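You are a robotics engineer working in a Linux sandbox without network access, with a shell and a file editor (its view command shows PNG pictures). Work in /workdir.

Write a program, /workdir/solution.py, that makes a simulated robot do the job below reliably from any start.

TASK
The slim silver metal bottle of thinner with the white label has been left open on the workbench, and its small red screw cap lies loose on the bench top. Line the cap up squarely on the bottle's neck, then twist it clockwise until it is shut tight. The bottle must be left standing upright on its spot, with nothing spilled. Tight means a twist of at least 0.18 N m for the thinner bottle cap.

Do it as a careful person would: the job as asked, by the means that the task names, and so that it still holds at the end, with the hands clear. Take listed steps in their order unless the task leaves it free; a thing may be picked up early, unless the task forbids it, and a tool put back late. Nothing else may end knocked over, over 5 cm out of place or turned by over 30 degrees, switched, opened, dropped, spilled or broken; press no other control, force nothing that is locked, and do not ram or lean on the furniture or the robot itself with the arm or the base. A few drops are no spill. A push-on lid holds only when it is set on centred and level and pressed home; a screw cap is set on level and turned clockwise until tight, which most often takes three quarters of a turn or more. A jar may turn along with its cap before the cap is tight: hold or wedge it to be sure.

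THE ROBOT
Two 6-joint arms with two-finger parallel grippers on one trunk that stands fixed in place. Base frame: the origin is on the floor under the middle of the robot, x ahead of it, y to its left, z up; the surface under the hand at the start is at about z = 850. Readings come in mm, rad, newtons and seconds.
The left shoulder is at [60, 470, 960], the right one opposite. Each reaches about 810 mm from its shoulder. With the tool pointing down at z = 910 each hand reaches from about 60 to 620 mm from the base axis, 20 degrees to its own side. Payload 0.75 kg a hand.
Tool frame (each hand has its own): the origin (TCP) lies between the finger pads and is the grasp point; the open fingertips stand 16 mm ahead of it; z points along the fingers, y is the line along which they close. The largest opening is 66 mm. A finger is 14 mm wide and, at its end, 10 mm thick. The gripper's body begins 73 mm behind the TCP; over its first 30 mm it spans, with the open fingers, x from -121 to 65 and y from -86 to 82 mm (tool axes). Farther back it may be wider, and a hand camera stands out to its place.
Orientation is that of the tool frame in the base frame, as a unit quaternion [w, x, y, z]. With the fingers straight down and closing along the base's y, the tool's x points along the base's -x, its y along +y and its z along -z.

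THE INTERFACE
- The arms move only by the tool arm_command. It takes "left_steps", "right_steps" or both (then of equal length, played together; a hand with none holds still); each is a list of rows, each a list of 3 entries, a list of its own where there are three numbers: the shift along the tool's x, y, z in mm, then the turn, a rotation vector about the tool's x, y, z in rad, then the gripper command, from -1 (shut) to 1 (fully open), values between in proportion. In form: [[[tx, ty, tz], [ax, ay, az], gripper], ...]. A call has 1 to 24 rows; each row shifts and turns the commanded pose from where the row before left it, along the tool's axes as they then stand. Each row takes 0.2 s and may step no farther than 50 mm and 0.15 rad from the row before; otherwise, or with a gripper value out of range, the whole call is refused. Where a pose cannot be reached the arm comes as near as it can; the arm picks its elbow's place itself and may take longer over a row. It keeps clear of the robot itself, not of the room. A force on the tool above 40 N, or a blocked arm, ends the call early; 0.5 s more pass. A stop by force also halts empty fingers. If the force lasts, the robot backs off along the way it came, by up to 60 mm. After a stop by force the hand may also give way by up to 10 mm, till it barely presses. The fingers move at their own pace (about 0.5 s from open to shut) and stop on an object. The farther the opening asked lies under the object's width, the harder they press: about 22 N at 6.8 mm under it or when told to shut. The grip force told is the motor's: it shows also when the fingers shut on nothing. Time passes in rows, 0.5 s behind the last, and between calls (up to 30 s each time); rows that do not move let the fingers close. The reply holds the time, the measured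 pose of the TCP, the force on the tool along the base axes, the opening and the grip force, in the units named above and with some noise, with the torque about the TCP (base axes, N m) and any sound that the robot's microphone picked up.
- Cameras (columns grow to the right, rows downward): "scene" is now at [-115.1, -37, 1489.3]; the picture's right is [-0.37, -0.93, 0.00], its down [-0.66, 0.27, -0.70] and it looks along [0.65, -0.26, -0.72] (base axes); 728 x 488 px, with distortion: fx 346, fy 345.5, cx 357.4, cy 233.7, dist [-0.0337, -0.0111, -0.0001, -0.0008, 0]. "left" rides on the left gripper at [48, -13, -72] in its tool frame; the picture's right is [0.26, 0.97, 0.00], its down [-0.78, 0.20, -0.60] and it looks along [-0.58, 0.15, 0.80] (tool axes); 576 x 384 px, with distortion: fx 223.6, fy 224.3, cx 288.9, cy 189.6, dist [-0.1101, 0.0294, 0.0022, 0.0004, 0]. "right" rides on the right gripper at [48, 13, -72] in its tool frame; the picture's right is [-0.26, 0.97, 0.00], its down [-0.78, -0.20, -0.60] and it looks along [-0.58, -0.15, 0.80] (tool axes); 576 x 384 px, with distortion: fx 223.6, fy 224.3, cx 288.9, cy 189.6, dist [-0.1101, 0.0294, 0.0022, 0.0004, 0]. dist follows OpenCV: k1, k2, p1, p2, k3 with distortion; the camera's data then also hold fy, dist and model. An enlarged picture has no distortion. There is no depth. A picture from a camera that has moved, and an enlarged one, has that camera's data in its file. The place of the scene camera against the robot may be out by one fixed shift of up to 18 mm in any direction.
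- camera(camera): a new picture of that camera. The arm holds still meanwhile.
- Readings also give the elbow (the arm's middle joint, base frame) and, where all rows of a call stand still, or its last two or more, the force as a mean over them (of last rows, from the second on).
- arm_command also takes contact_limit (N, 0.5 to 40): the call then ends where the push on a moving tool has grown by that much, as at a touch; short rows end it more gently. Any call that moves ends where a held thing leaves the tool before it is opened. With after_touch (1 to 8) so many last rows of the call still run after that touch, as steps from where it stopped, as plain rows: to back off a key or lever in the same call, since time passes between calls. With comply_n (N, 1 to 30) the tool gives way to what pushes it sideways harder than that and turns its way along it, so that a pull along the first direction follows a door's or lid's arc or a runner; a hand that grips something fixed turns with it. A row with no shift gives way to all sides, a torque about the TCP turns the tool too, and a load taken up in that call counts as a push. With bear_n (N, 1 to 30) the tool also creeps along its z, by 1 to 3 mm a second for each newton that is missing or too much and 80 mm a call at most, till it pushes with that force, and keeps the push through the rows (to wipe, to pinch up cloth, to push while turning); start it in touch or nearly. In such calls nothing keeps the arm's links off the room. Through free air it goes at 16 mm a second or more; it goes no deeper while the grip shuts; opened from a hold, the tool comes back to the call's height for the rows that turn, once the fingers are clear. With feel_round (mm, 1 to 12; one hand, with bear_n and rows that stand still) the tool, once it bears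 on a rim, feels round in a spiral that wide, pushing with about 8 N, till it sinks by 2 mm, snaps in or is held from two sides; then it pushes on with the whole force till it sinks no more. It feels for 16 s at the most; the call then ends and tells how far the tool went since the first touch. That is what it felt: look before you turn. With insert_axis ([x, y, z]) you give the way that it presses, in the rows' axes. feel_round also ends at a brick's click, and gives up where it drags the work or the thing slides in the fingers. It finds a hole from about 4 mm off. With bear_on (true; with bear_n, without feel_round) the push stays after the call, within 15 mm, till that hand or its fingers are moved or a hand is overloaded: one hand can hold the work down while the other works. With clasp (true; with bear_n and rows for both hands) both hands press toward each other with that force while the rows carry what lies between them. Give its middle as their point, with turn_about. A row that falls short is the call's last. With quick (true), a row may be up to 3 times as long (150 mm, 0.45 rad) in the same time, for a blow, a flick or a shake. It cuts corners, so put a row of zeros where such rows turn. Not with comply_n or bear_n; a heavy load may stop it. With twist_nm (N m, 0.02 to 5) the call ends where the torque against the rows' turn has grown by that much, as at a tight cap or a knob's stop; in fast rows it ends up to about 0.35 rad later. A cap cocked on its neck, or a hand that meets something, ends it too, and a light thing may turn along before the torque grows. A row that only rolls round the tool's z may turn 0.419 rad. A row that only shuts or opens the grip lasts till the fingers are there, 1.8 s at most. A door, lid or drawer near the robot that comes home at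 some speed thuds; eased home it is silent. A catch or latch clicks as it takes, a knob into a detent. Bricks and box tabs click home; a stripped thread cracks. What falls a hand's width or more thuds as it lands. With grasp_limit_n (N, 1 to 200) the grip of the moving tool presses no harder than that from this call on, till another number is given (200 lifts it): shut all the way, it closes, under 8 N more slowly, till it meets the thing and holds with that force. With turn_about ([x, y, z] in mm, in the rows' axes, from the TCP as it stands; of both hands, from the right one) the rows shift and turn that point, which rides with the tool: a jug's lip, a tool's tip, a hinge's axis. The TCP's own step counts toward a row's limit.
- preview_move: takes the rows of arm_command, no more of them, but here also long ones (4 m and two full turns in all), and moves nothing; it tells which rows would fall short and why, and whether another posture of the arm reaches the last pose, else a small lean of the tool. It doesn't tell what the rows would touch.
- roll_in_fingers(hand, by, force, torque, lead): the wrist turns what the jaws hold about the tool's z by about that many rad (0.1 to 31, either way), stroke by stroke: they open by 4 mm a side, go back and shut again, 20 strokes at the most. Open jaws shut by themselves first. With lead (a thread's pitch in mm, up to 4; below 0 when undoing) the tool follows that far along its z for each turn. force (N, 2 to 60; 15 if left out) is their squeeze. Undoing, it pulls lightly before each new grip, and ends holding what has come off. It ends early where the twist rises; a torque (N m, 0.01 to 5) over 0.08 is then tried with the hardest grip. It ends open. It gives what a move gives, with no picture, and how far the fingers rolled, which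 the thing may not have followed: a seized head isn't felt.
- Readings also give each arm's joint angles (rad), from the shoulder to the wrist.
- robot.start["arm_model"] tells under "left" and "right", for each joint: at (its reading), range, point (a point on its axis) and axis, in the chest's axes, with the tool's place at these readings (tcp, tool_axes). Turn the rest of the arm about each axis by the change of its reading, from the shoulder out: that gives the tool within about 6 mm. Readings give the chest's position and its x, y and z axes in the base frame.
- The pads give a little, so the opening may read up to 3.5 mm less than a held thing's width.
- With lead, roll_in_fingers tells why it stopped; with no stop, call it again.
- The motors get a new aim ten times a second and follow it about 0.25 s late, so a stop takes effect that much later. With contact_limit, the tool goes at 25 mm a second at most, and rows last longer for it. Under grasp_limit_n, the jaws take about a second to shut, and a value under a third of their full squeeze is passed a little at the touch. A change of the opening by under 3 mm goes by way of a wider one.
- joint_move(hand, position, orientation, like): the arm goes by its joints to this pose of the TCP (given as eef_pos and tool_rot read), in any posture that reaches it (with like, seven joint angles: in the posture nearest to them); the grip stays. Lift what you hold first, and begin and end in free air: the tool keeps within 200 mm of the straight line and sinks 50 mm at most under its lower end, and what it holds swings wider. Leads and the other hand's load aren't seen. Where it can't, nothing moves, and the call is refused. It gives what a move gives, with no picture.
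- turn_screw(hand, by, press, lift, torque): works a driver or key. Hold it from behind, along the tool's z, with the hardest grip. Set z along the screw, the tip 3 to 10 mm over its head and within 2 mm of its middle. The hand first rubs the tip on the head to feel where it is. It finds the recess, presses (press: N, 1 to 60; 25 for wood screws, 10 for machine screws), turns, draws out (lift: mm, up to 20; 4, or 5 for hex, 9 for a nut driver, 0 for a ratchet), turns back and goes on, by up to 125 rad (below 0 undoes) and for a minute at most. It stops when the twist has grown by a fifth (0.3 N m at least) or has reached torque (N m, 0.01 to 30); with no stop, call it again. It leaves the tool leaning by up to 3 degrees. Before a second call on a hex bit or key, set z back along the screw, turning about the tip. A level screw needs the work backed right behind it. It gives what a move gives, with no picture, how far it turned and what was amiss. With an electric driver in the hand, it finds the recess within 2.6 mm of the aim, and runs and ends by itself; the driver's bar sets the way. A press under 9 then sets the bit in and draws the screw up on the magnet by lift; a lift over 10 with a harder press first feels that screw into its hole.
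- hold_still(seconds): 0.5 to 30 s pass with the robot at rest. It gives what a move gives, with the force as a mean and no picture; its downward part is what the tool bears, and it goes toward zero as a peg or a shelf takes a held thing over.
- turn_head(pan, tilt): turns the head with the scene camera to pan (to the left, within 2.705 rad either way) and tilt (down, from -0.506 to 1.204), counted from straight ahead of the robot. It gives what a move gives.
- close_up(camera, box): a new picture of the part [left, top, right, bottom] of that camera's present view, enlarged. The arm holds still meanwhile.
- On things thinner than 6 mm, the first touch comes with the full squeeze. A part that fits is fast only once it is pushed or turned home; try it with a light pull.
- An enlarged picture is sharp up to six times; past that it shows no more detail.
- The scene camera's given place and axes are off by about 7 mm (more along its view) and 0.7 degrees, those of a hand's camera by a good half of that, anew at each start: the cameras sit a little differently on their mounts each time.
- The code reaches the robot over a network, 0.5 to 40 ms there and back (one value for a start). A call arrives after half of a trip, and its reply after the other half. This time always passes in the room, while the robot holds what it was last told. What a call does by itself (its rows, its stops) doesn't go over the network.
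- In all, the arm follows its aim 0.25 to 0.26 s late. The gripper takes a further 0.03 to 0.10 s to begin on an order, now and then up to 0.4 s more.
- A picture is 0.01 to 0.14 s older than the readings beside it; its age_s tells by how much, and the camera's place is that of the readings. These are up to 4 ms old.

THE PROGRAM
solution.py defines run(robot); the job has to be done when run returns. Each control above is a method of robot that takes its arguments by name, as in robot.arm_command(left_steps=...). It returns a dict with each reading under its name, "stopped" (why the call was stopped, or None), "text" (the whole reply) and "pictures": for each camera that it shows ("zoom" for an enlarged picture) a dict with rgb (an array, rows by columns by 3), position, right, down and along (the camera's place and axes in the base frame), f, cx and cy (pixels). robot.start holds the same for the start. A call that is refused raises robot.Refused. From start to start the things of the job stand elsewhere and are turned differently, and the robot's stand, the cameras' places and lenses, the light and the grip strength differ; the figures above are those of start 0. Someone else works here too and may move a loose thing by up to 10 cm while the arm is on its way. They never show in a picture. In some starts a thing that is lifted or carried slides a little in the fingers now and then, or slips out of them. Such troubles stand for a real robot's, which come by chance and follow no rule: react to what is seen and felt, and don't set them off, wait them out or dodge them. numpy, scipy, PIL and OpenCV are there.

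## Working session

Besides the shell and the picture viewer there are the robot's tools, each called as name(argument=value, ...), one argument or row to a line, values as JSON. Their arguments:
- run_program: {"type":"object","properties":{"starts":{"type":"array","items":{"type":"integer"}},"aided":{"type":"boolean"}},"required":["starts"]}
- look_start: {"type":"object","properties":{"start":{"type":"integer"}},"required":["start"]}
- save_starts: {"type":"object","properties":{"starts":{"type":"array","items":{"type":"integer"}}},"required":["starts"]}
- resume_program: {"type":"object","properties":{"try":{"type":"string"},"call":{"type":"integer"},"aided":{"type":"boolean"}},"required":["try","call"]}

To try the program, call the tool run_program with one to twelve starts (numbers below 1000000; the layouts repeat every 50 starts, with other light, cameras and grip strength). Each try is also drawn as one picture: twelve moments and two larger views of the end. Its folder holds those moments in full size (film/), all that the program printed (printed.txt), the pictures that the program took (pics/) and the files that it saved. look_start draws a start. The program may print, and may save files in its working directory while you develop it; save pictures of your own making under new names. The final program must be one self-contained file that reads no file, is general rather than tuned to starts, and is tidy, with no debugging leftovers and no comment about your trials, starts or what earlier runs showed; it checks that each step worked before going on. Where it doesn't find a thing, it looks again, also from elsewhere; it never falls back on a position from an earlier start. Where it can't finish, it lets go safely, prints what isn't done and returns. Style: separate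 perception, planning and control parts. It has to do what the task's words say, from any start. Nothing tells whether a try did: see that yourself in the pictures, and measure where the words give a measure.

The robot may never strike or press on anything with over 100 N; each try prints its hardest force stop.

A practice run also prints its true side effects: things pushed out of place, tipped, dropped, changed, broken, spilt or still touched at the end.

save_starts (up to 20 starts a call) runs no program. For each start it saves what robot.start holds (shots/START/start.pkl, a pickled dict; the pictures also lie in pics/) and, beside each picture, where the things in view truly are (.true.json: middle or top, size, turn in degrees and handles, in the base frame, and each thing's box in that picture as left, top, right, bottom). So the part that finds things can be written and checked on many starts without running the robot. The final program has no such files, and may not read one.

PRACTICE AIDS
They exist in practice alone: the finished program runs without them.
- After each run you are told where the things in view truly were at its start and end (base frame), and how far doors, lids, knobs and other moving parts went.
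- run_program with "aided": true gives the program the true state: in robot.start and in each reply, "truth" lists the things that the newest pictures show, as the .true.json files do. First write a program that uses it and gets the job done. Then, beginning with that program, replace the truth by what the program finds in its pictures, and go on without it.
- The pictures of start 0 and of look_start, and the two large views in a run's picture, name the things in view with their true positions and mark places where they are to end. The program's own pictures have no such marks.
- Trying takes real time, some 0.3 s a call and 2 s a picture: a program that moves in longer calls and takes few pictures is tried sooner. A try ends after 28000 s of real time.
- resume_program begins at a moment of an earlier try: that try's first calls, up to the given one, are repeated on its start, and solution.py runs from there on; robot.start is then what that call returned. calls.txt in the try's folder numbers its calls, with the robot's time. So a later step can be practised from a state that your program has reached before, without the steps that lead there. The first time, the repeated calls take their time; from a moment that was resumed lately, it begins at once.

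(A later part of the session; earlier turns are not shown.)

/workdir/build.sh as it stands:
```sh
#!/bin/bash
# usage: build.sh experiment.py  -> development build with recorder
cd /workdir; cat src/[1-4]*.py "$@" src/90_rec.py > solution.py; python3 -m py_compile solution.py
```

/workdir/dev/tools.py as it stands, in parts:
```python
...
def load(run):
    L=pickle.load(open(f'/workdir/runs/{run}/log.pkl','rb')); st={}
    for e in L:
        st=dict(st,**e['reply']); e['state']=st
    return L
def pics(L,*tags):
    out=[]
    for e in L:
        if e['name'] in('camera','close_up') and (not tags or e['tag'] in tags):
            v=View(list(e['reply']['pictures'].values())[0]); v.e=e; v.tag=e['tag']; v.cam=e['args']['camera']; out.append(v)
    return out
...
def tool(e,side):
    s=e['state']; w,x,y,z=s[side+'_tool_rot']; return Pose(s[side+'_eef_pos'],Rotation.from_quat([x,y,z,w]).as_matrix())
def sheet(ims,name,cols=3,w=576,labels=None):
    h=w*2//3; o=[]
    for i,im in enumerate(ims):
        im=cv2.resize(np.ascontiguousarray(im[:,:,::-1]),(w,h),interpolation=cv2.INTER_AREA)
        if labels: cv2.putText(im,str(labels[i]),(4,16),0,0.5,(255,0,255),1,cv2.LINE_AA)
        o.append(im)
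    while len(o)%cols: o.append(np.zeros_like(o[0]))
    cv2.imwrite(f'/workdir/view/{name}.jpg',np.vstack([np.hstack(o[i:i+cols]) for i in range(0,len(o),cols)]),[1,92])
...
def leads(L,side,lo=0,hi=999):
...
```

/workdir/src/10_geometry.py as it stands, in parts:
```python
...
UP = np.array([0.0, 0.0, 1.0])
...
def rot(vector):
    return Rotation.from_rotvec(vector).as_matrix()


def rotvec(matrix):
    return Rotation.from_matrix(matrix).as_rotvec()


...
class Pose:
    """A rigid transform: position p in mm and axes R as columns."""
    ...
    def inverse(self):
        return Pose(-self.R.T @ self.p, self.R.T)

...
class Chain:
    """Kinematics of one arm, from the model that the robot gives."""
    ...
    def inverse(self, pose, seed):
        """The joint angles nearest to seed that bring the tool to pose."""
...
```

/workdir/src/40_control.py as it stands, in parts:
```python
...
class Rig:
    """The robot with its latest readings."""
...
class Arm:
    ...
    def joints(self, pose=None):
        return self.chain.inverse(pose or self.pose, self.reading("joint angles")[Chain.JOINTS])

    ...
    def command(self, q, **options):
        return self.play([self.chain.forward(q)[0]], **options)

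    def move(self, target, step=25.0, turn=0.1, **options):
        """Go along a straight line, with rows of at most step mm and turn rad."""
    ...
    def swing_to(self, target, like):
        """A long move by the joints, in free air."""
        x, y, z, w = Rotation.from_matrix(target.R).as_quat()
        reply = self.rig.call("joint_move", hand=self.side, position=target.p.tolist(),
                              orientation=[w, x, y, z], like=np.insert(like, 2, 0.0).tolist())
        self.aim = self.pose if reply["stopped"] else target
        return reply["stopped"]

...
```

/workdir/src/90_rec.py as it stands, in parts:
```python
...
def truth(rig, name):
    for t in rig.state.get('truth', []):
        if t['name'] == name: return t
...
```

```bash
cd /workdir; cat src/40_control.py src/90_rec.py dev/tools.py dev/exp1.py
```

```text
class Failure(Exception):
    """A step that did not work."""


class Rig:
    """The robot with its latest readings."""

    def __init__(self, robot):
        self.robot, self.state = robot, dict(robot.start)
        self.left, self.right = Arm(self, "left"), Arm(self, "right")

    def call(self, name, **arguments):
        reply = getattr(self.robot, name)(**arguments)
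        self.state.update(reply)
        return reply

    def view(self, camera):
        return View(self.call("camera", camera=camera)["pictures"][camera])

    def close_up(self, camera, box):
        return View(self.call("close_up", camera=camera, box=box)["pictures"]["zoom"])


class Arm:
    """One arm. Its joints stick, so every command leads the wanted angles by the friction."""

    LEAD_UP = np.array([3.0, 12.0, 5.0, 3.0, 3.0, 4.0]) * 1e-3
    LEAD_DOWN = np.array([-3.0, -19.0, -9.0, -3.0, -3.0, -4.0]) * 1e-3
    SLACK = (LEAD_UP + LEAD_DOWN) / 2

    def __init__(self, rig, side):
        self.rig, self.side = rig, side
        self.chain = Chain(rig.state, side)
        self.aim = self.pose
        self.grip = 1.0

    def reading(self, name):
        return np.array(self.rig.state[f"{self.side}_{name}"], float)

    @property
    def pose(self):
        w, x, y, z = self.reading("tool_rot")
        return Pose(self.reading("eef_pos"), Rotation.from_quat([x, y, z, w]).as_matrix())

    @property
    def opening(self):
        return float(self.reading("gripper_width"))

    def joints(self, pose=None):
        return self.chain.inverse(pose or self.pose, self.reading("joint angles")[Chain.JOINTS])

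    def play(self, poses, **options):
        """Command these poses, one a row. Returns why the arm stopped early, or None."""
        for first in range(0, len(poses), 24):
            rows = []
            for pose in poses[first:first + 24]:
                step = self.aim.inverse() @ pose
                rows.append([step.p.round(4).tolist(), rotvec(step.R).round(6).tolist(), self.grip])
                self.aim = pose
            reply = self.rig.call("arm_command", **{f"{self.side}_steps": rows}, **options)
            if reply["stopped"] or "approached as far as" in reply["text"]:
                self.aim = self.pose
                return reply["stopped"] or "out of reach"
        return None

    def command(self, q, **options):
        return self.play([self.chain.forward(q)[0]], **options)

    def move(self, target, step=25.0, turn=0.1, **options):
        """Go along a straight line, with rows of at most step mm and turn rad."""
        begin = self.pose
        count = int(max(1, np.ceil(np.linalg.norm(target.p - begin.p) / step),
                        np.ceil(np.linalg.norm(rotvec(begin.R.T @ target.R)) / turn)))
        q, poses = self.joints(), []
        for k in range(1, count + 1):
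            wanted = self.chain.inverse(begin.toward(target, k / count), q)
            way = np.clip((wanted - q) * count / 0.004, -1, 1)
            poses.append(self.chain.forward(wanted + self.SLACK + way * (self.LEAD_UP - self.SLACK))[0])
            q = wanted
        return self.play(poses, **options)

    def settle(self, target, across=0.6, height=1.2, tilt=0.008, tries=14):
        """Work the joints onto the target till the readings are within the given bounds."""
        last_way = np.zeros(6)
        for _ in range(tries):
            pose, q = self.pose, self.joints()
            miss, turn = target.p - pose.p, rotvec(target.R @ pose.R.T)
            if np.hypot(*miss[:2]) < across and abs(miss[2]) < height and np.linalg.norm(turn) < tilt:
                return True
            error = self.joints(target) - q
            way = np.sign(error) * (np.abs(error) > [0.0007, 0.0012, 0.0015, 0.0012, 0.0012, 0.003])
            lead = self.joints(self.aim) - q
            fresh = self.SLACK + way * (self.LEAD_UP - self.SLACK)
            lead = np.where((way != 0) & (way == last_way), lead, fresh)
            last_way = way
            if self.command(q + lead + np.abs(way) * error):
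                return False
        return False

    def relax(self):
        """Take the lead out of the joints, so that they rest where they are."""
        self.command(self.joints() + self.SLACK)

    def swing_to(self, target, like):
        """A long move by the joints, in free air."""
        x, y, z, w = Rotation.from_matrix(target.R).as_quat()
        reply = self.rig.call("joint_move", hand=self.side, position=target.p.tolist(),
                              orientation=[w, x, y, z], like=np.insert(like, 2, 0.0).tolist())
        self.aim = self.pose if reply["stopped"] else target
        return reply["stopped"]

    def set_opening(self, width, **options):
        self.grip = float(np.clip(2 * width / 66.0 - 1, -1, 1))
        self.play([self.aim] * 2, **options)


import pickle, traceback
np.set_printoptions(precision=2, suppress=True, linewidth=200)
LOG = []
TAG = ['']
def tag(t): TAG[0] = t
class Recorder:
    def __init__(self, robot):
        self._r = robot; self.start = robot.start; self.Refused = robot.Refused
        LOG.append(dict(tag='start', name='start', args={}, reply=robot.start))
    def __getattr__(self, name):
        f = getattr(self._r, name)
        def g(**kw):
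            r = f(**kw)
            LOG.append(dict(tag=TAG[0], name=name, args=kw, reply=r))
            return r
        return g
def truth(rig, name):
    for t in rig.state.get('truth', []):
        if t['name'] == name: return t
_run = run
def run(robot):
    try:
        _run(Recorder(robot))
    finally:
        pickle.dump(LOG, open('log.pkl', 'wb'))
import pickle, glob, sys, json
for f in sorted(glob.glob('/workdir/src/[1-4]*.py')): exec(compile(open(f).read(),f,'exec'))
np.set_printoptions(precision=2, suppress=True, linewidth=200)
def load(run):
    L=pickle.load(open(f'/workdir/runs/{run}/log.pkl','rb')); st={}
    for e in L:
        st=dict(st,**e['reply']); e['state']=st
    return L
def pics(L,*tags):
    out=[]
    for e in L:
        if e['name'] in('camera','close_up') and (not tags or e['tag'] in tags):
            v=View(list(e['reply']['pictures'].values())[0]); v.e=e; v.tag=e['tag']; v.cam=e['args']['camera']; out.append(v)
    return out
def tr(e,name):
    for t in e['state'].get('truth',[]):
        if t['name']==name: return t
def tool(e,side):
    s=e['state']; w,x,y,z=s[side+'_tool_rot']; return Pose(s[side+'_eef_pos'],Rotation.from_quat([x,y,z,w]).as_matrix())
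def sheet(ims,name,cols=3,w=576,labels=None):
    h=w*2//3; o=[]
    for i,im in enumerate(ims):
        im=cv2.resize(np.ascontiguousarray(im[:,:,::-1]),(w,h),interpolation=cv2.INTER_AREA)
        if labels: cv2.putText(im,str(labels[i]),(4,16),0,0.5,(255,0,255),1,cv2.LINE_AA)
        o.append(im)
    while len(o)%cols: o.append(np.zeros_like(o[0]))
    cv2.imwrite(f'/workdir/view/{name}.jpg',np.vstack([np.hstack(o[i:i+cols]) for i in range(0,len(o),cols)]),[1,92])
def overlay(v,shape,pose,col=(0,255,0),im=None,k=2,hidden=None):
    if im is None: im=cv2.resize(v.rgb,None,fx=k,fy=k,interpolation=cv2.INTER_CUBIC)
    P,T=shape.outline(pose.inverse().apply(v.pose.p)); P=pose.apply(P); keep=v.shows(P)
    if hidden: keep&=~hidden(v,P)
    for u in v.project(P[keep]): cv2.circle(im,tuple(np.round(((u+.5)*k-.5)*16).astype(int)),20,col,-1,cv2.LINE_AA,4)
    return im
def in_tool(v,T):
    v.pose=T.inverse()@v.pose; return v
I=Pose(np.zeros(3),np.eye(3))
def mount_of(start,h):
    v=in_tool(View(start['pictures'][h]),tool({'state':start},h))
    f=search(v,finger_edges(66),I,3.5,0.005)
    return f.pose.inverse()@v.pose,f.support
def leads(L,side,lo=0,hi=999):
    ch=Chain(L[0]['reply'],side); aim=tool(L[0],side); q0=None
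    for i,e in enumerate(L):
        if e['name']=='joint_move' and e['args']['hand']==side:
            w,x,y,z=e['args']['orientation']; aim=Pose(e['args']['position'],Rotation.from_quat([x,y,z,w]).as_matrix())
        elif side+'_steps' in e['args']:
            for p,w,g in e['args'][side+'_steps']: aim=aim@Pose(p,rot(w))
        else: continue
        if e['reply']['stopped']: aim=tool(e,side)
        seed=np.array(e['state'][side+'_joint angles'])[Chain.JOINTS]; q=ch.inverse(tool(e,side),seed); qc=ch.inverse(aim,seed)
        if lo<=i<=hi and q0 is not None: print(i,e['tag'],'moved',np.round(1000*(q-q0)).astype(int),'lead',np.round(1000*(qc-q)).astype(int),e['state'][side+'_ft_force'])
        q0=q


def downward(yaw): return rot(UP*yaw)@np.diag([-1.,1,-1])
def sideways(az,pitch):
    z=np.array([np.cos(az),np.sin(az),0]); x=-UP
    return np.stack([x,np.cross(z,x),z],1)@rot([0,pitch,0])
def run(robot):
    rig=Rig(robot); L,R=rig.left,rig.right
    B=np.array(truth(rig,'thinner bottle')['centre']); C=np.array(truth(rig,'thinner bottle cap')['centre'])
    def st(a,T,**k):
        n=len(LOG); e0=a.pose.p-T.p; ok=a.settle(T,**k); print(a.side,ok,len(LOG)-n,e0,a.pose.p-T.p,1000*rotvec(a.pose.R@T.R.T))
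    L.move(Pose([260,330,1120],downward(0))); R.move(Pose([260,-370,1120],downward(0)))
    rig.call('turn_head',pan=0.0,tilt=0.85)
    tag('survey'); v=rig.view('scene')
    tag('survey_zoom'); rig.close_up('scene',v.box_around(np.array([400,-20,890.]),230))
    tag('bottle_zoom'); rig.close_up('scene',v.box_around(B,90))
    d=B[:2]-R.chain.shoulder[:2]; az=np.arctan2(d[1],d[0]); u=np.array([np.cos(az),np.sin(az),0])
    Rr=sideways(az,np.radians(8)); print(Rr[:,2])
    G=np.array([B[0],B[1],925.])
    T=Pose(G-u*95+UP*70,Rr)
    q=R.chain.inverse(T,[np.pi/2-az if 0 else R.joints()[0],0,2.2,0,-0.8,0]); print(q)
    tag('swing'); print(R.swing_to(T,q)); print(rig.state['text'])
    for dist,h in ((95,10),(65,5)):
        T=Pose(G-u*dist+UP*h,Rr); tag('mv'); print(R.move(T,step=15)); st(R,T)
        tag('r_pre'); w=rig.view('right')
        tag('r_pre_zoom'); rig.close_up('right',w.box_around(np.array([B[0],B[1],940.]),60))
    tag('r_scene'); rig.close_up('scene',v.box_around(B-u*60,130))
    T=Pose(G-u*110+UP*40,Rr); R.move(T)
    d=C[:2]-B[:2]; yaw=np.arctan2(d[1],d[0])
    yaw=np.arctan2(C[1]-470,C[0]-60)+np.pi/2
    for z in (1030,):
        for dy in (0,-0.9,0.9):
            T=Pose([C[0],C[1],z],downward(yaw+dy)); tag('mv'); print(L.move(T)); st(L,T)
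            tag('l_pre'); w=rig.view('left')
            tag('l_pre_zoom'); rig.close_up('left',w.box_around(C,30))
    if np.linalg.norm(C[:2]-B[:2])>150:
        for z,dy in ((915,0),(915,-0.7),(915,0.7),(915,0),(890,0)):
            T=Pose([C[0],C[1],z],downward(yaw+dy)); tag('mv'); print(L.move(T)); st(L,T)
            tag('l_near'); w=rig.view('left')
            tag('l_near_zoom'); rig.close_up('left',w.box_around(C,30))
        tag('l_scene'); rig.close_up('scene',v.box_around(C+UP*30,80))
```

View /workdir/start0/pics/000_scene.png

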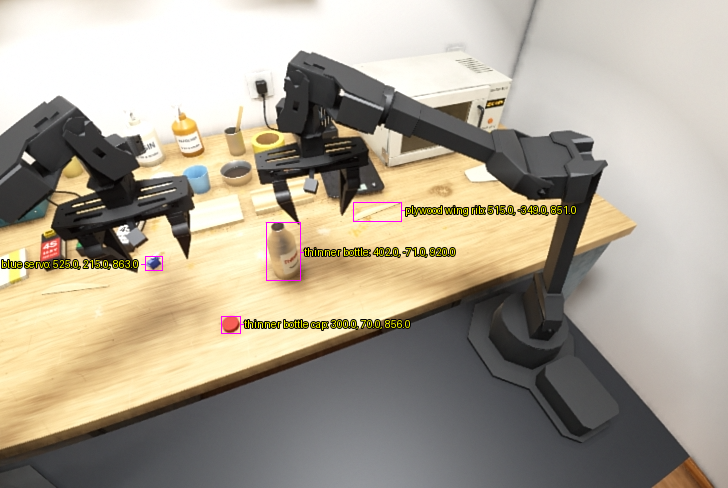

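```bash
cd /workdir; ls view runs/008_start3 runs/008_start3/film; cat runs/008_start3/printed.txt; cat dev/an3.py dev/an4.py; cat shots/0/pics/*scene.true.json | head -80
```

```text
runs/008_start3:
calls.txt
film
film.png
log.pkl
pics
printed.txt
solution.py

runs/008_start3/film:
00_0s.png
01_6s.png
02_6s.png
03_11s.png
04_17s.png
05_22s.png
06_22s.png
07_30s.png
08_35s.png
09_41s.png
10_46s.png
11_48s.png

view:
a.jpg
a.png
b.jpg
c.jpg
sc0.jpg
sc18.jpg
sc27.jpg
sc36.jpg
sc45.jpg
sc9.jpg
[ 0.62  0.77 -0.14]
[ 0.9  -0.3   2.8  -0.   -0.79 -0.  ]
None
t: 10.0
left_eef_pos: [258.5, 333.1, 1122.3]
left_tool_rot: [0.001, 0.001, 1.0, -0.009]
left_ft_force: [5.3, -5.1, 4.7]
left_wrist_torque: [0.07, -0.07, 0.0]
left_gripper_width: 65.7
left_grip_force: 0.0
left_joint angles: [0.592, -0.377, 0.0, 1.742, 0.016, 1.765, 0.592]
left_elbow: [11.9, 499.4, 1261.6]
right_eef_pos: [275.4, -200.6, 994.2]
right_tool_rot: [0.588, -0.326, 0.683, 0.285]
right_ft_force: [2.5, -0.2, 9.0]
right_wrist_torque: [-0.32, 0.25, 0.03]
right_gripper_width: 66.0
right_grip_force: 0.0
right_joint angles: [0.895, -0.3, 0.0, 2.801, 0.0, -0.784, 0.003]
right_elbow: [42.8, -493.7, 1261.6]
chest position: [0.0, 0.2, 960.0]
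chest axes: [[1.0, 0.0, 0.0], [0.0, 1.0, 0.0], [0.0, 0.0, 1.0]]
head pan, tilt: [0.0, 0.848]
None
right True 2 [-0.69 -1.61 -4.  ] [-0.09  0.49 -0.5 ] [-0.72  1.52  3.99]
None
right True 2 [-0.99 -1.27 -4.7 ] [0.01 0.43 1.  ] [ 0.37 -4.22  2.98]
None
left True 0 [-0.4  0.4 -0.5] [-0.4  0.4 -0.5] [ 0.53 -1.93 -3.88]
None
left True 0 [ 0.  -0.4  0.9] [ 0.  -0.4  0.9] [-5.9   1.07 -0.31]
None
left True 0 [ 0.  -0.1  0.7] [ 0.  -0.1  0.7] [-1.32  1.5   1.57]
None
left True 5 [ 0.3 -1.4  1.7] [-0.2 -0.1  0.6] [ 0.    0.   -1.95]
None
left True 2 [-0.8  0.   0.9] [0.3 0.  0.6] [-1.99  0.16  1.44]
None
left True 4 [-0.3 -0.8  0.9] [ 0.  -0.6 -0.3] [-2.79  0.47 -0.62]
None
left True 1 [ 0.1 -0.7  0.7] [ 0.  -0.5  0.6] [-2.46  1.39 -1.95]
None
left True 1 [ 0.6 -1.9  1.5] [ 0.  -0.6  0.6] [ 0.    0.   -1.95]
exec(open('dev/tools.py').read())
def bottle(m): return Lathe([(30-m[3],0),(30,m[3]),(30,m[0]),(m[2],m[1]),(m[2],140)],spacing=1.5)
m=np.array([100,125,14,2])
items=[];sc=[]
for s in (0,3,7):
    L=load(f'008_start{s}'); M,sup=mount_of(L[0]['reply'],'right')
    B=Pose(np.array(tr(L[0],'thinner bottle')['centre'])-UP*70,np.eye(3))
    for v in pics(L,'r_pre','r_pre_zoom'):
        v.pose=tool(v.e,'right')@M
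        if v.tag=='r_pre': f=search(v,bottle(m),B,12,0.05,pivot=UP*80)
        else: f=Fit([v],bottle(m),f.pose,5,0.05); items.append([v,f.pose,0.05])
    v=pics(L,'bottle_zoom')[0]; f=search(v,bottle(m),B,10,0.008,pivot=UP*80); items.append([v,f.pose,0.008]); print(f.support,f.pose.p-B.p)
def cost(m):
    return -np.mean([Fit([v],bottle(m),p,5,t,(6,4,3,2,2)).support for v,p,t in items])
for k in range(2):
    r=optimize.minimize(cost,m,method='Nelder-Mead',options=dict(initial_simplex=m+np.vstack([np.zeros(4),np.diag([1,1,0.3,1])]),maxfev=90)); print(r.x,r.fun); m=r.x
    for it in items: it[1]=Fit([it[0]],bottle(m),it[1],5,it[2]).pose
ims=[overlay(v,bottle(r.x),p) for v,p,t in items]
sheet([ims[i] for i in (0,2,3,5,7,8)],'a',2,900)
exec(open('dev/tools.py').read())
def cap(m): return Lathe([(m[0],0),(m[0],m[1])],creases=(1,),spacing=0.7)
m=np.array([16.4,11.7])
ims=[]
for s in (0,3,7):
    L=load(f'008_start{s}'); M,sup=mount_of(L[0]['reply'],'left')
    C=Pose(np.array(tr(L[0],'thinner bottle cap')['centre'])-UP*6,np.eye(3))
    for v in pics(L,'l_pre','l_pre_zoom','l_near','l_near_zoom'):
        T=tool(v.e,'left'); v.pose=T@M
        if 'zoom' not in v.tag: f=search(v,cap(m),C,10,0.03)
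        else:
            f=Fit([v],cap(m),f.pose,5,0.08,(16,12,8,5,3,2,2)); 
            print(s,v.tag,round(f.support,2),T.p[2],f.pose.p-C.p,np.degrees(f.pose.R[:2,2]),np.degrees(T.R.T@f.pose.R[:,2])[:2])
    ims.append(overlay(v,cap(m),f.pose,k=3))
    v=pics(L,'l_scene')[0]; f=search(v,cap(m),C,10,0.01); print('scene',f.support,f.pose.p-C.p); ims.append(overlay(v,cap(m),f.pose,k=3))
sheet(ims[:4],'b',2,900)
{"time_s": 0.0, "things": [{"name": "thinner bottle", "centre": [402.0, -71.0, 920.0], "size": [60.0, 60.0, 140.0], "yaw": -44.0, "tilt": 0, "foot_top_z": [850.0, 990.0], "box": [266, 222, 300, 280]}, {"name": "thinner bottle cap", "centre": [300.0, 70.0, 856.0], "size": [33.0, 33.0, 12.0], "yaw": -90.0, "tilt": 0, "foot_top_z": [850.0, 862.0], "box": [221, 316, 240, 333]}, {"name": "blue servo", "centre": [525.0, 215.0, 863.0], "size": [32.0, 12.0, 27.0], "yaw": -55.0, "tilt": 0, "foot_top_z": [850.0, 877.0], "box": [145, 256, 162, 270]}, {"name": "plywood wing rib", "centre": [515.0, -349.0, 851.0], "size": [150.0, 21.0, 3.0], "yaw": -82.0, "tilt": 0, "foot_top_z": [850.0, 853.0], "box": [353, 202, 401, 221]}]}
```

```bash
cd /workdir; cat > /tmp/a.py <<'E'
exec(open('dev/tools.py').read())
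for s in (0,7):
    L=load(f'008_start{s}'); print(s); leads(L,'right')
L=load(f'008_start3'); leads(L,'left')
print(L[0]['reply']['arm_model']['left'])
E
python3 /tmp/a.py
```

```text
0
7 swing moved [  396   400   741    -6 -2554  -455] lead [  2   1   3  -3 -12  -6] [2.4, 1.8, 7.8]
8 mv moved [  11  252   33    7 -274   -4] lead [ -7  -1   5 -12  -8  -6] [4.7, 2.7, 7.1]
9 mv moved [ -8  -1   0 -10   0  -1] lead [ -4 -31  -2  -3  -8   1] [1.3, 3.9, -12.3]
10 mv moved [ -1 -16   0  10  -5   1] lead [ -4 -28  -2 -10  -8  -1] [5.1, 4.6, -10.5]
11 mv moved [ 2 13  0 -6  2  0] lead [-2  3 -2 -7 -2  0] [-1.4, -1.6, 4.4]
12 mv moved [-1 -2  0 -4  6 -3] lead [ -4 -26  -2  -8 -11   3] [0.9, 3.8, -12.1]
13 mv moved [ -6 -10   0  -2   0   0] lead [  1 -23  -2   2 -18   0] [2.2, 1.0, -9.0]
14 mv moved [  2  13   0  -3 -11   1] lead [  6   2  -2   7 -15  -1] [-1.8, -2.9, 8.0]
15 mv moved [-1 -1  1 -2 14  1] lead [  9 -28  -3  14  -8  -1] [2.5, 0.7, -12.3]
16 mv moved [  6 -12   0  17   3   0] lead [  7 -24  -2   3 -17   0] [4.5, 3.1, -8.3]
17 mv moved [-11  14  -1 -23 -22   5] lead [ 5  2 -1  9 -9 -5] [-2.0, 0.5, 6.1]
18 mv moved [  5 -12   0   9  23  -8] lead [  6 -17  -2   6 -12  -2] [5.9, 4.8, -11.9]
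19 mv moved [ 3  7  0  6  0 -1] lead [  6   8  -2   3 -19   1] [-0.5, -3.2, 6.5]
20 mv moved [ -2  -3   0  -5 -12   3] lead [  2 -20  -2   0 -23  -3] [3.4, 4.8, -8.2]
21 mv moved [ -1   0   1  -4 -11   0] lead [  7 -22  -3   9 -16   0] [3.7, 5.6, -8.4]
24 mv moved [   3   77 -104    5   53    0] lead [  3   6 -14   4  -6  -1] [-7.2, -9.3, 3.5]
25 mv moved [ 4 -1 -9  7  5 -3] lead [  0 -25  -6  -7 -17   3] [-2.4, -4.5, -8.0]
26 mv moved [ -1   0   0  -2 -14   2] lead [ -5 -30   8  -7 -16  -2] [7.0, 9.2, -8.7]
27 mv moved [ 1 -6  6  2  5  0] lead [ -8 -29   5 -13  -5   0] [6.3, 9.2, -11.5]
28 mv moved [ -8   1  -1 -15  -1   1] lead [ -3  -5 -11  -4  -6  -1] [-6.2, -6.7, 5.2]
29 mv moved [ 2  0 -3  6  2  0] lead [  6  -3 -10   5 -11   0] [-4.6, -7.6, 7.8]
30 mv moved [ 8  1  1 10 -8 -1] lead [ 1 -5 -3 -2 -8  1] [-0.8, -1.3, 7.2]
31 mv moved [ 1  5  1  2  2 -2] lead [ -9  -9  -3 -12   4   2] [-0.3, 0.8, 6.8]
32 mv moved [ -9   3   0 -14  -5   2] lead [ -6 -28  -2  -7   5  -2] [4.2, 6.4, -3.7]
33 mv moved [ 5 -4  0  9  6 -3] lead [  1 -32  -2  -1   3   3] [6.0, 4.4, -11.2]
34 mv moved [-5 -9  0 -9 11  5] lead [  0 -27  -2   2 -11   3] [3.9, 4.8, -11.4]
35 mv moved [  6  22   0   8 -16   4] lead [ 0 -5 -2  0  2 -4] [4.0, 2.6, 6.3]
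36 mv moved [ 2  0  0  3  3 -7] lead [ -8 -36  -2  -9   5  -2] [5.3, 7.1, -12.6]
37 mv moved [ -7 -16   1  -9   4   0] lead [ -6 -36  -3  -6   4   0] [6.5, 9.4, -8.0]
41 r_scene moved [   2 -213  155   -1   65    2] lead [  2 -36   2   7  13   0] [5.7, 8.9, -9.7]
7
7 swing moved [  151   412   713     0 -2536  -463] lead [  1   4   3  -3 -19   1] [2.7, 0.3, 9.4]
8 mv moved [   1  247   35   -9 -273    5] lead [  0   2   2   5 -10  -3] [2.0, 2.9, 8.2]
9 mv moved [ 0  3  0 11 -8 -7] lead [  0 -32 -12  -1  -2  -1] [-1.1, -1.9, -13.1]
10 mv moved [ -1 -10  -1 -13  -1   0] lead [  1 -36 -13   6   1   0] [-1.7, 0.1, -11.2]
11 mv moved [ 4 -8 -4 15  8 -2] lead [  0 -32 -11  -3  -3   2] [-0.3, -2.8, -13.8]
12 mv moved [-3 13  6 -7 -6  4] lead [-4  2  2 -3 -2  4] [-0.3, 2.3, 6.4]
13 mv moved [-3 -3  1 -5  4  1] lead [ -2 -26 -13   5  -4  -1] [-2.6, -0.5, -8.3]
14 mv moved [ 0  2 -5  0 -5  0] lead [  4 -34 -12   8  -1   0] [-0.9, -2.6, -9.1]
15 mv moved [ 4 -4  0 10  2  0] lead [  2 -39  -2   3   3   0] [6.4, 1.4, -13.4]
16 mv moved [ -9  -5   4 -18   1   3] lead [  3 -38   3  10  -1  -3] [8.1, 7.6, -11.0]
17 mv moved [ 4  0  0  7  0 -3] lead [  5  -3 -12   9   0  -4] [-6.4, -6.6, 2.2]
18 mv moved [ 9  0 -4 20  1  0] lead [ -2  -4 -10  -6  -1   0] [-6.9, -6.7, 4.3]
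19 mv moved [ -7  -2   4 -13   0  -3] lead [-3 -2  3 -4 -5  3] [3.2, 0.0, 4.4]
20 mv moved [-1 13  0 -3 -2  2] lead [  1   1 -11   3  -5  -2] [-7.2, -5.0, 7.6]
21 mv moved [ 5  2 -3  8 -3  0] lead [  0 -32 -11  -3   3   0] [-2.5, -3.6, -12.5]
22 mv moved [ -3 -11  -1  -5   9  -1] lead [ -4 -33  -1  -4  -3   1] [3.7, 4.5, -14.7]
25 mv moved [  -2   81 -103   -6   32    3] lead [  0   1 -14   3   2   0] [-8.0, -5.8, 5.3]
26 mv moved [ 3  3 -4  5  1 -1] lead [  0 -33 -10   2  -1   1] [-2.0, -2.3, -9.5]
27 mv moved [ -6 -11  -1  -3   2   1] lead [  1 -35  -1   3  -7  -1] [6.5, 3.7, -10.9]
28 mv moved [ 3 -3  0  4 -2 -3] lead [  4 -35  -2   2  -8   3] [6.2, 3.9, -10.8]
29 mv moved [ 2  1 -1 -8 -8  1] lead [ 3 -5 -1  4 -2 -1] [-1.0, -0.5, 7.4]
30 mv moved [-5  1  0  2  7  3] lead [ 1 -5 -2  8  2 -3] [-1.7, 0.4, 2.4]
31 mv moved [ 3 -1  0  5  3  0] lead [  4 -21  -2   7  -3   0] [2.5, 0.2, -4.0]
32 mv moved [ 8 -2  0  9  5 -3] lead [ -3 -20  -2  -9 -11   3] [3.8, 1.0, -2.5]
33 mv moved [ -7   1   0  -9 -10  -1] lead [-3 -4 -2 -4 -9  1] [-3.3, -0.9, 1.0]
37 r_scene moved [  -2 -208  154    0   70    2] lead [  2 -38   5  -2   8   0] [9.2, 5.0, -12.8]
20 mv moved [ 432  750 -583  -13 -153  967] lead [  2  15 -15  -1   7   7] [-9.9, 19.2, -10.5]
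23 mv moved [  -2    1   -6    6    2 -898] lead [ 1 12 -9 -3  6 -3] [-10.0, 14.9, -7.0]
26 mv moved [   0    2   -2   -2    3 1802] lead [ 0  9 -3 -2  1  3] [-6.5, 10.9, -5.9]
29 mv moved [   1   58  293    1 -351 -902] lead [ 1 10 14 -4 -9 -3] [2.0, -4.8, 6.8]
30 mv moved [-1  1  3  1 -6 -1] lead [  1 -22  11  -6  -3   1] [8.8, -16.4, 1.3]
31 mv moved [ 0  0 11 -6 -4 -2] lead [  0 -25   6  -3   4   2] [10.6, -18.7, 0.9]
32 mv moved [ 2 -3 -5  5  5  2] lead [  2 -24  -9   1   2   6] [-0.3, 1.9, -9.0]
33 mv moved [ 0  0 -2  2  2 -1] lead [ 0 -4  0 -7 -2  1] [-2.2, 3.3, -2.4]
34 mv moved [ 0  0  1 -4 -1  1] lead [ 0 -3  6 -7 -5 -1] [-4.0, 5.5, -3.0]
37 mv moved [   0   -1    0    2    2 -695] lead [-1  1  0 -2 -4 -8] [-5.7, 9.2, -2.3]
38 mv moved [-3  1 -1  0 -7 -5] lead [-1 12 -1 -5  1 -3] [-2.4, 3.7, 2.4]
39 mv moved [ 1 -1  2 -1  4  1] lead [ 4 -2  5 -6  3 -1] [0.6, 1.0, -0.1]
42 mv moved [   1    1   -3    3    2 1393] lead [ 1  0  3 -5 -3 11] [-6.7, 10.4, -3.3]
43 mv moved [ 0  0 -1 -4 -1  8] lead [ 0 -4 10 -3 -5  2] [5.4, -9.0, 3.5]
44 mv moved [ 0  0  1  0 -1  0] lead [ 0 -3 14  0 -6  0] [5.9, -10.2, 4.4]
45 mv moved [1 2 8 3 2 1] lead [-1 -5  9 -3 -2 -1] [-0.7, 1.5, -0.8]
46 mv moved [-1 -1 -5 -1 -6 -5] lead [  1 -20  -9  -5   0  -3] [-2.9, 3.6, -7.3]
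49 mv moved [   0    0   -4    1    5 -700] lead [ 1 -7  2 -4  1 -3] [2.7, -7.1, 0.7]
50 mv moved [ 0 -1  1  0 -1 -2] lead [ 0 -3  7 -6 -4  2] [-1.1, 2.3, -1.9]
53 mv moved [  1  30  36  -1 -70   3] lead [ 0 11 11 -4 -3  4] [2.7, -4.4, 7.1]
54 mv moved [ 0  0  3 -2  3 -1] lead [ 0 -4  9 -3 -3  1] [-3.2, 4.6, -0.6]
{'at': [1.08158, 0.54803, 0.0, 0.65014, 0.00087, 1.95913, 1.07966], 'range': [[-3.05433, 3.05433], [-1.81514, 1.22173], [0.0, 0.0], [0.03491, 3.10669], [-3.05433, 3.05433], [-1.8326, 2.19911], [-3.05433, 3.05433]], 'point': [[60.0, 470.0, -48.1], [60.0, 470.0, 0.0], [60.0, 470.0, 0.0], [157.3, 287.2, 225.0], [244.9, 122.7, 297.9], [288.6, 40.5, 334.3], [287.8, 41.9, 229.5]], 'axis': [[0.0, 0.0, -1.0], [0.8827, 0.4699, 0.0], [0.0, 0.0, 0.0], [0.8827, 0.4699, 0.0], [-0.4376, 0.8221, -0.3641], [0.8829, 0.4696, -0.0008], [0.0081, -0.0134, 0.9999]], 'slides': [False, False, False, False, False, False, False], 'tcp': [287.1, 43.2, 134.5], 'tool_axes': [[-1.0, 0.0015, 0.0073], [0.0016, 0.9999, 0.0134], [-0.0073, 0.0134, -0.9999]]}
```

```bash
cd /workdir; cat > /tmp/b.py <<'E'
exec(open('dev/tools.py').read())
L=load('008_start3')
vs=pics(L,'survey','survey_zoom','r_pre','r_scene','l_near')
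sheet([v.rgb for v in vs[:9]],'a',3,640,[v.tag for v in vs[:9]])
E
python3 /tmp/b.py
```

```text
(no output)
```

View /workdir/view/a.jpg

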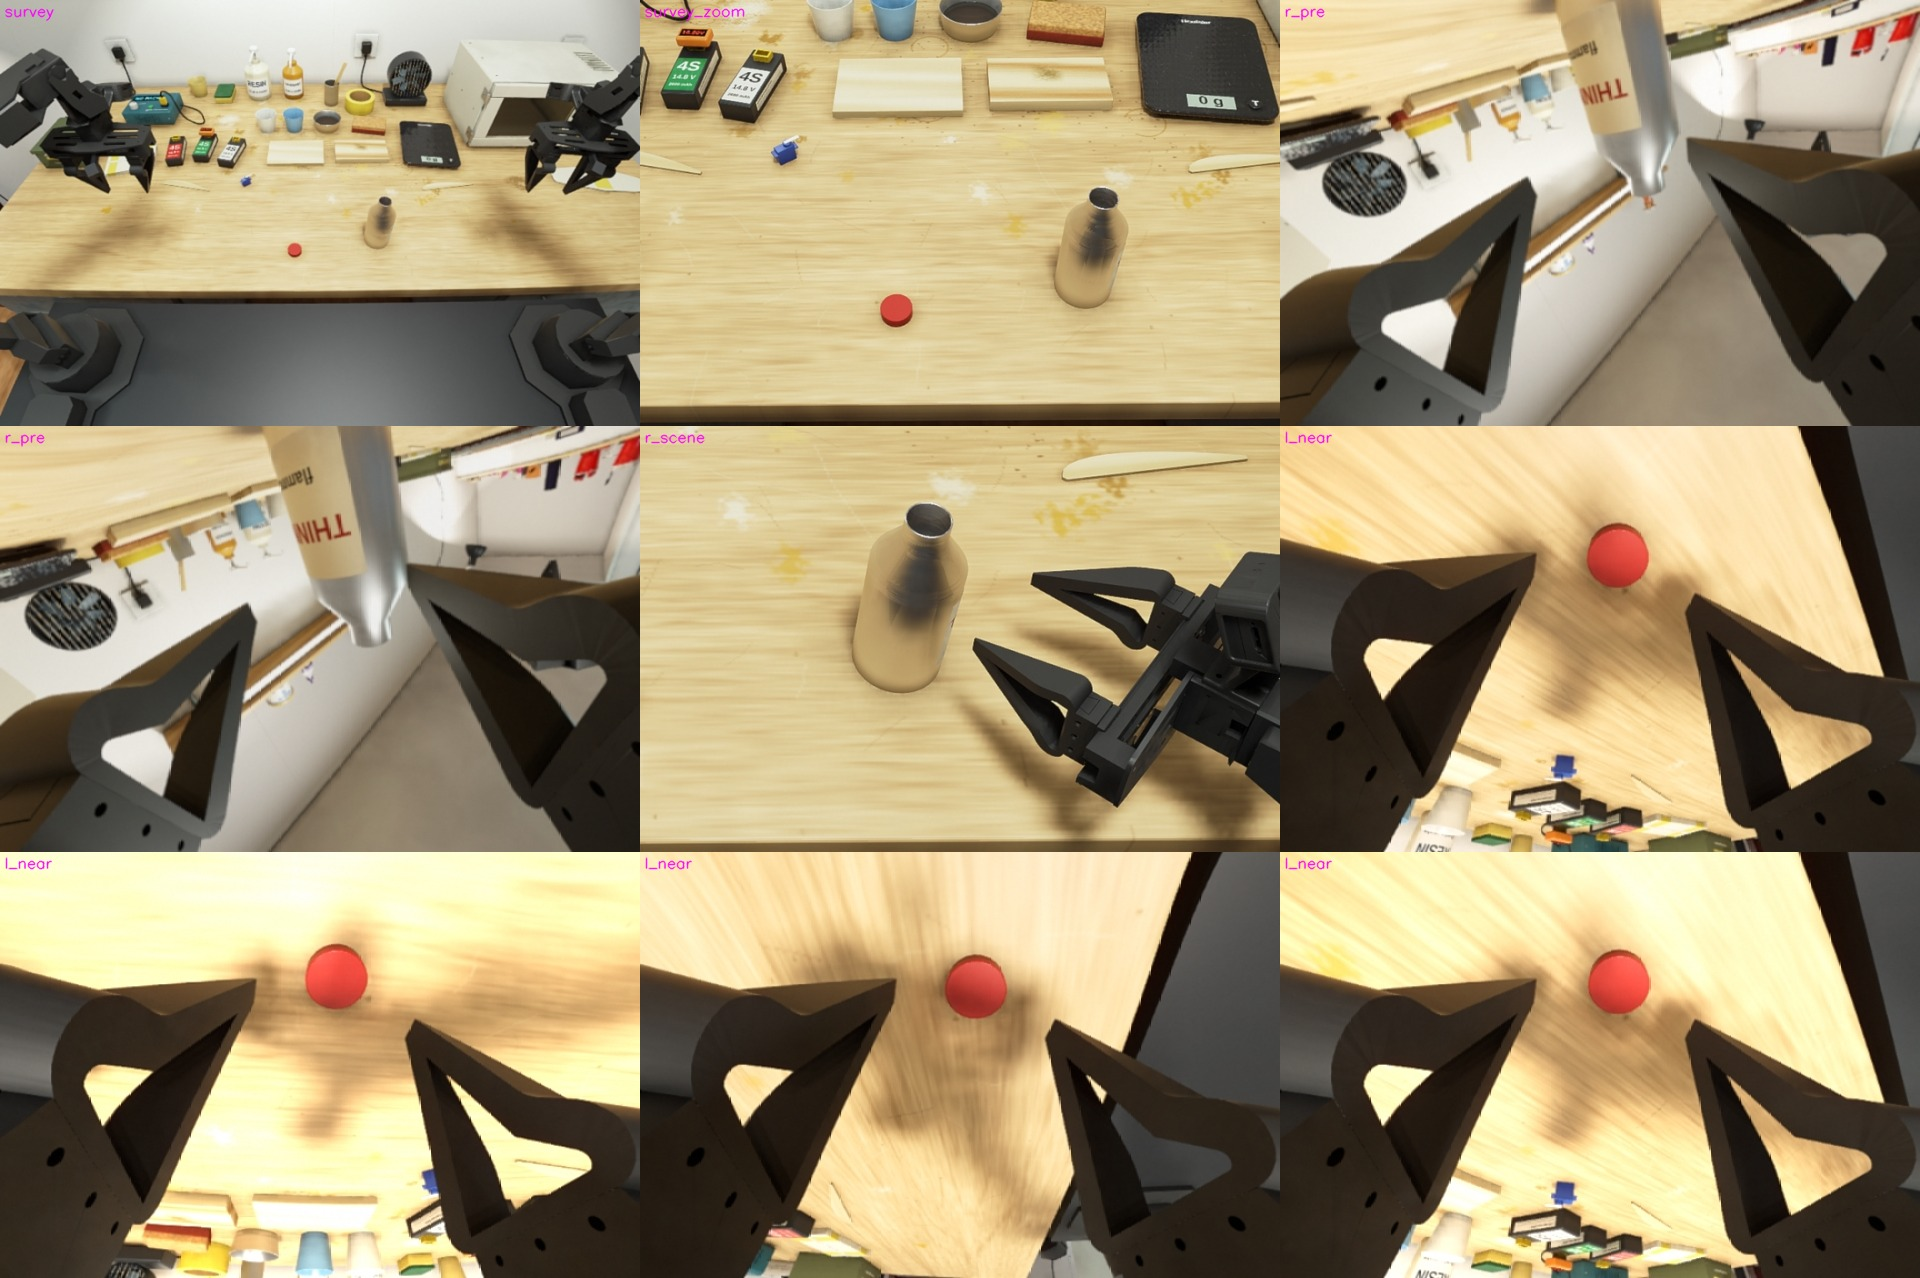

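```bash
cd /workdir; cat > /tmp/a.py <<'E'
exec(open('dev/tools.py').read())
for s in (0,):
    L=load(f'008_start{s}'); side='right'
    ch=Chain(L[0]['reply'],side); aim=tool(L[0],side); ref=None
    for i,e in enumerate(L):
        if e['name']=='joint_move' and e['args']['hand']==side:
            w,x,y,z=e['args']['orientation']; aim=Pose(e['args']['position'],Rotation.from_quat([x,y,z,w]).as_matrix())
        elif side+'_steps' in e['args']:
            for p,w,g in e['args'][side+'_steps']: aim=aim@Pose(p,rot(w))
        else: continue
        if i==8: ref=aim
        if ref:
            a=ref.inverse()@aim; m=ref.inverse()@tool(e,side)
            seed=np.array(e['state'][side+'_joint angles'])[Chain.JOINTS]; qc=ch.inverse(aim,seed); q=ch.inverse(tool(e,side),seed)
            print(i,e['state']['t'],'cmd',a.p.round(1),np.round(1000*rotvec(a.R)),'meas',m.p.round(1),np.round(1000*rotvec(m.R)),'qc',np.round(1000*qc[[0,3,4]]),'q',np.round(1000*q[[0,3,4]]),'read',1000*seed[[0,3,4]])
E
python3 /tmp/a.py
```

```text
8 11.1 cmd [0. 0. 0.] [0. 0. 0.] meas [0.3 1.  1.4] [ 3.  4. 11.] qc [  864.    -2. -1051.] q [  871.    10. -1043.] read [  871.     9. -1040.]
9 11.9 cmd [-15.8  -2.    0.5] [  4. -38.   6.] meas [ 0.  -0.6  1.3] [2. 3. 6.] qc [  859.    -3. -1051.] q [  863.    -0. -1043.] read [  864.     0. -1042.]
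10 12.6 cmd [-21.9  -3.   -0.3] [  8. -55.   6.] meas [-7.9 -2.8  0.7] [ 12. -18.  12.] qc [  858.    -0. -1056.] q [  862.    10. -1048.] read [  860.     7. -1047.]
11 13.3 cmd [-2.  -0.5  1.9] [ 1. -4.  6.] meas [-1.9 -1.   1.1] [ 5. -3.  9.] qc [  862.    -3. -1048.] q [  864.     4. -1046.] read [  864.     3. -1045.]
12 14.0 cmd [-15.7  -1.2   0.4] [  0. -38.   4.] meas [-1.7 -0.6  1.1] [2. 1. 5.] qc [  859.    -7. -1051.] q [  863.     0. -1040.] read [  864.     0. -1044.]
13 14.7 cmd [-20.4  -3.1   0. ] [  8. -53.   5.] meas [-6.2 -2.9  0.8] [  7. -10.   5.] qc [  858.     0. -1059.] q [  857.    -2. -1041.] read [  859.     2. -1042.]
14 15.5 cmd [-5.6 -0.4  1.9] [  3. -23.   6.] meas [-2.9 -1.6  1.4] [ 2. -8.  4.] qc [  865.     3. -1066.] q [  859.    -5. -1051.] read [  859.    -5. -1052.]
15 16.2 cmd [-14.8   0.    0.6] [  4. -33.   8.] meas [-0.3 -1.6  1.2] [2. 6. 4.] qc [  868.     7. -1045.] q [  858.    -6. -1037.] read [  859.    -5. -1035.]
16 17.0 cmd [-19.6   0.5  -0. ] [  6. -47.  12.] meas [-4.9 -1.8  0.6] [10. -3. 11.] qc [  872.    13. -1051.] q [  865.    11. -1034.] read [  866.    10. -1035.]
17 17.7 cmd [-5.  -1.9  1.7] [  4. -20.   5.] meas [-3.7 -2.6  1.3] [  1. -12.   6.] qc [  859.    -3. -1065.] q [  854.   -13. -1056.] read [  855.   -10. -1054.]
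18 18.4 cmd [-14.7  -0.4   0.6] [  3. -32.   2.] meas [-4.3 -1.9  0.8] [ 4. -1.  2.] qc [  865.     3. -1045.] q [  859.    -3. -1033.] read [  859.    -3. -1031.]
19 19.1 cmd [-2.5  0.4  1.8] [ 3. -7.  5.] meas [-1.4 -1.5  1. ] [6. 6. 4.] qc [  868.     6. -1051.] q [  862.     2. -1032.] read [  860.     0. -1033.]
20 19.9 cmd [-18.9  -0.6   0.3] [  1. -54.   1.] meas [-4.9 -1.7  0.9] [ 4. -9.  5.] qc [  862.    -3. -1067.] q [  860.    -3. -1044.] read [  860.    -2. -1044.]
21 20.6 cmd [-20.3  -0.4   0.2] [  3. -59.   7.] meas [-6.9 -1.6  0.7] [  2. -19.   3.] qc [  865.     3. -1071.] q [  858.    -6. -1055.] read [  860.    -3. -1054.]
24 21.8 cmd [-3.1 -0.6 34. ] [ 4. -8.  6.] meas [ 0.7 -1.4 30.1] [3. 7. 6.] qc [  865.     3. -1008.] q [  861.    -1. -1002.] read [  860.    -2. -1000.]
25 22.5 cmd [-18.6   0.2  32.5] [ -0. -45.   5.] meas [-1.8 -0.9 32.3] [5. 2. 5.] qc [  865.    -1. -1014.] q [ 865.    6. -997.] read [ 866.    5. -998.]
26 23.2 cmd [-18.8  -2.2  28.7] [  4. -50.   1.] meas [-4.8 -0.9 32.3] [  5. -12.   6.] qc [  859.    -3. -1028.] q [  864.     4. -1012.] read [  866.     7. -1009.]
27 24.0 cmd [-16.8  -2.5  27.8] [  3. -36.   2.] meas [-4.5 -0.8 30.5] [ 5. -8.  7.] qc [  857.    -7. -1012.] q [  865.     6. -1007.] read [  866.     5. -1005.]
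28 24.7 cmd [-11.9  -3.   33.2] [  1. -30.  -2.] meas [-4.5 -1.9 30.8] [ 1. -9.  2.] qc [  854.   -13. -1014.] q [  857.    -9. -1008.] read [  857.   -12. -1005.]
29 25.4 cmd [-12.5  -0.4  33.7] [  3. -34.   7.] meas [-5.3 -2.2 31.5] [  4. -10.   4.] qc [  865.     3. -1017.] q [  859.    -3. -1006.] read [  860.    -2. -1005.]
30 26.1 cmd [-10.9   0.5  31.8] [  2. -32.   7.] meas [-6.2 -0.2 31.4] [  5. -16.   8.] qc [  868.     5. -1022.] q [  867.     7. -1014.] read [  867.     7. -1012.]
31 26.8 cmd [-7.3 -2.1 31.8] [  4. -16.   4.] meas [-3.  -0.  31.4] [ 5. -8.  7.] qc [  859.    -3. -1008.] q [  868.     9. -1012.] read [  867.     7. -1012.]
32 27.6 cmd [-15.4  -3.4  30.8] [  2. -35.  -2.] meas [-3.  -1.9 31.6] [  3. -11.   2.] qc [  853.   -12. -1012.] q [  859.    -5. -1017.] read [  860.     0. -1014.]
33 28.3 cmd [-18.8  -0.4  30.4] [  3. -41.   6.] meas [-3.8 -1.3 31.4] [ 6. -9.  3.] qc [  865.     3. -1008.] q [  864.     4. -1011.] read [  864.     3. -1012.]
34 29.0 cmd [-21.4  -2.2  30.1] [  4. -48.   8.] meas [-6.  -1.9 31.1] [ 2. -8.  4.] qc [  859.    -3. -1011.] q [  859.    -5. -1000.] read [  859.    -3. -1002.]
35 29.7 cmd [-1.8 -0.4 32.2] [ 3. -7.  7.] meas [ 0.8 -0.4 31.8] [ 3. -2. 11.] qc [  865.     3. -1014.] q [  865.     3. -1016.] read [  864.     2. -1014.]
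36 30.4 cmd [-14.7  -2.2  30.9] [  4. -32.  -0.] meas [ 1.3  0.1 31.8] [3. 0. 6.] qc [  859.    -3. -1008.] q [  867.     6. -1014.] read [  867.     5. -1014.]
37 31.1 cmd [-21.8  -3.6  30. ] [  4. -46.  -1.] meas [-4.8 -1.5 30.9] [  3. -11.   2.] qc [  854.    -9. -1006.] q [  860.    -3. -1010.] read [  860.    -2. -1011.]
41 32.4 cmd [-38.9  -1.  -21.1] [  4. -25.   8.] meas [-27.3  -0.6 -18.2] [ 0. -4.  4.] qc [ 864.    3. -931.] q [ 862.   -4. -944.] read [ 864.    0. -942.]
```

```bash
cd /workdir; cat > dev/exp3.py <<'E'


def downward(yaw): return rot(UP*yaw)@np.diag([-1.,1,-1])
def sideways(az,pitch):
    z=np.array([np.cos(az),np.sin(az),0]); x=-UP
    return np.stack([x,np.cross(z,x),z],1)@rot([0,pitch,0])
def run(robot):
    rig=Rig(robot); L,R=rig.left,rig.right
    B=np.array(truth(rig,'thinner bottle')['centre']); C=np.array(truth(rig,'thinner bottle cap')['centre'])
    L.move(Pose([260,330,1120],downward(0))); R.move(Pose([260,-370,1120],downward(0)))
    d=B[:2]-R.chain.shoulder[:2]; az=np.arctan2(d[1],d[0]); u=np.array([np.cos(az),np.sin(az),0])
    Rr=sideways(az,np.radians(8))
    G=np.array([B[0],B[1],925.])
    T=Pose(G-u*95+UP*70,Rr)
    q=R.chain.inverse(T,[R.joints()[0],0,2.2,0,-0.8,0])
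    R.swing_to(T,q)
    R.move(Pose(G-u*95+UP*20,Rr))
    L.move(Pose([300,100,1010],downward(0)))
    for a in (R,L):
        for j,step,n in ((0,2,9),(3,2,8),(4,2,8),(2,3,8),(1,4,9)):
            q0=a.joints(a.aim); m0=a.joints(); out=[]
            for k in list(range(1,n+1))+list(range(n-1,-n-1,-1))+list(range(-n+1,1)):
                q=q0.copy(); q[j]+=k*step*1e-3
                a.command(q); out.append((k*step,*(1000*(a.joints()-m0))))
            out=np.array(out); print(a.side,j,'lead0',np.round(1000*(q0-m0)))
            for r in out.T: print(' '.join('%3d'%round(v) for v in r))
E
./build.sh dev/exp3.py
```

```text
(no output)
```

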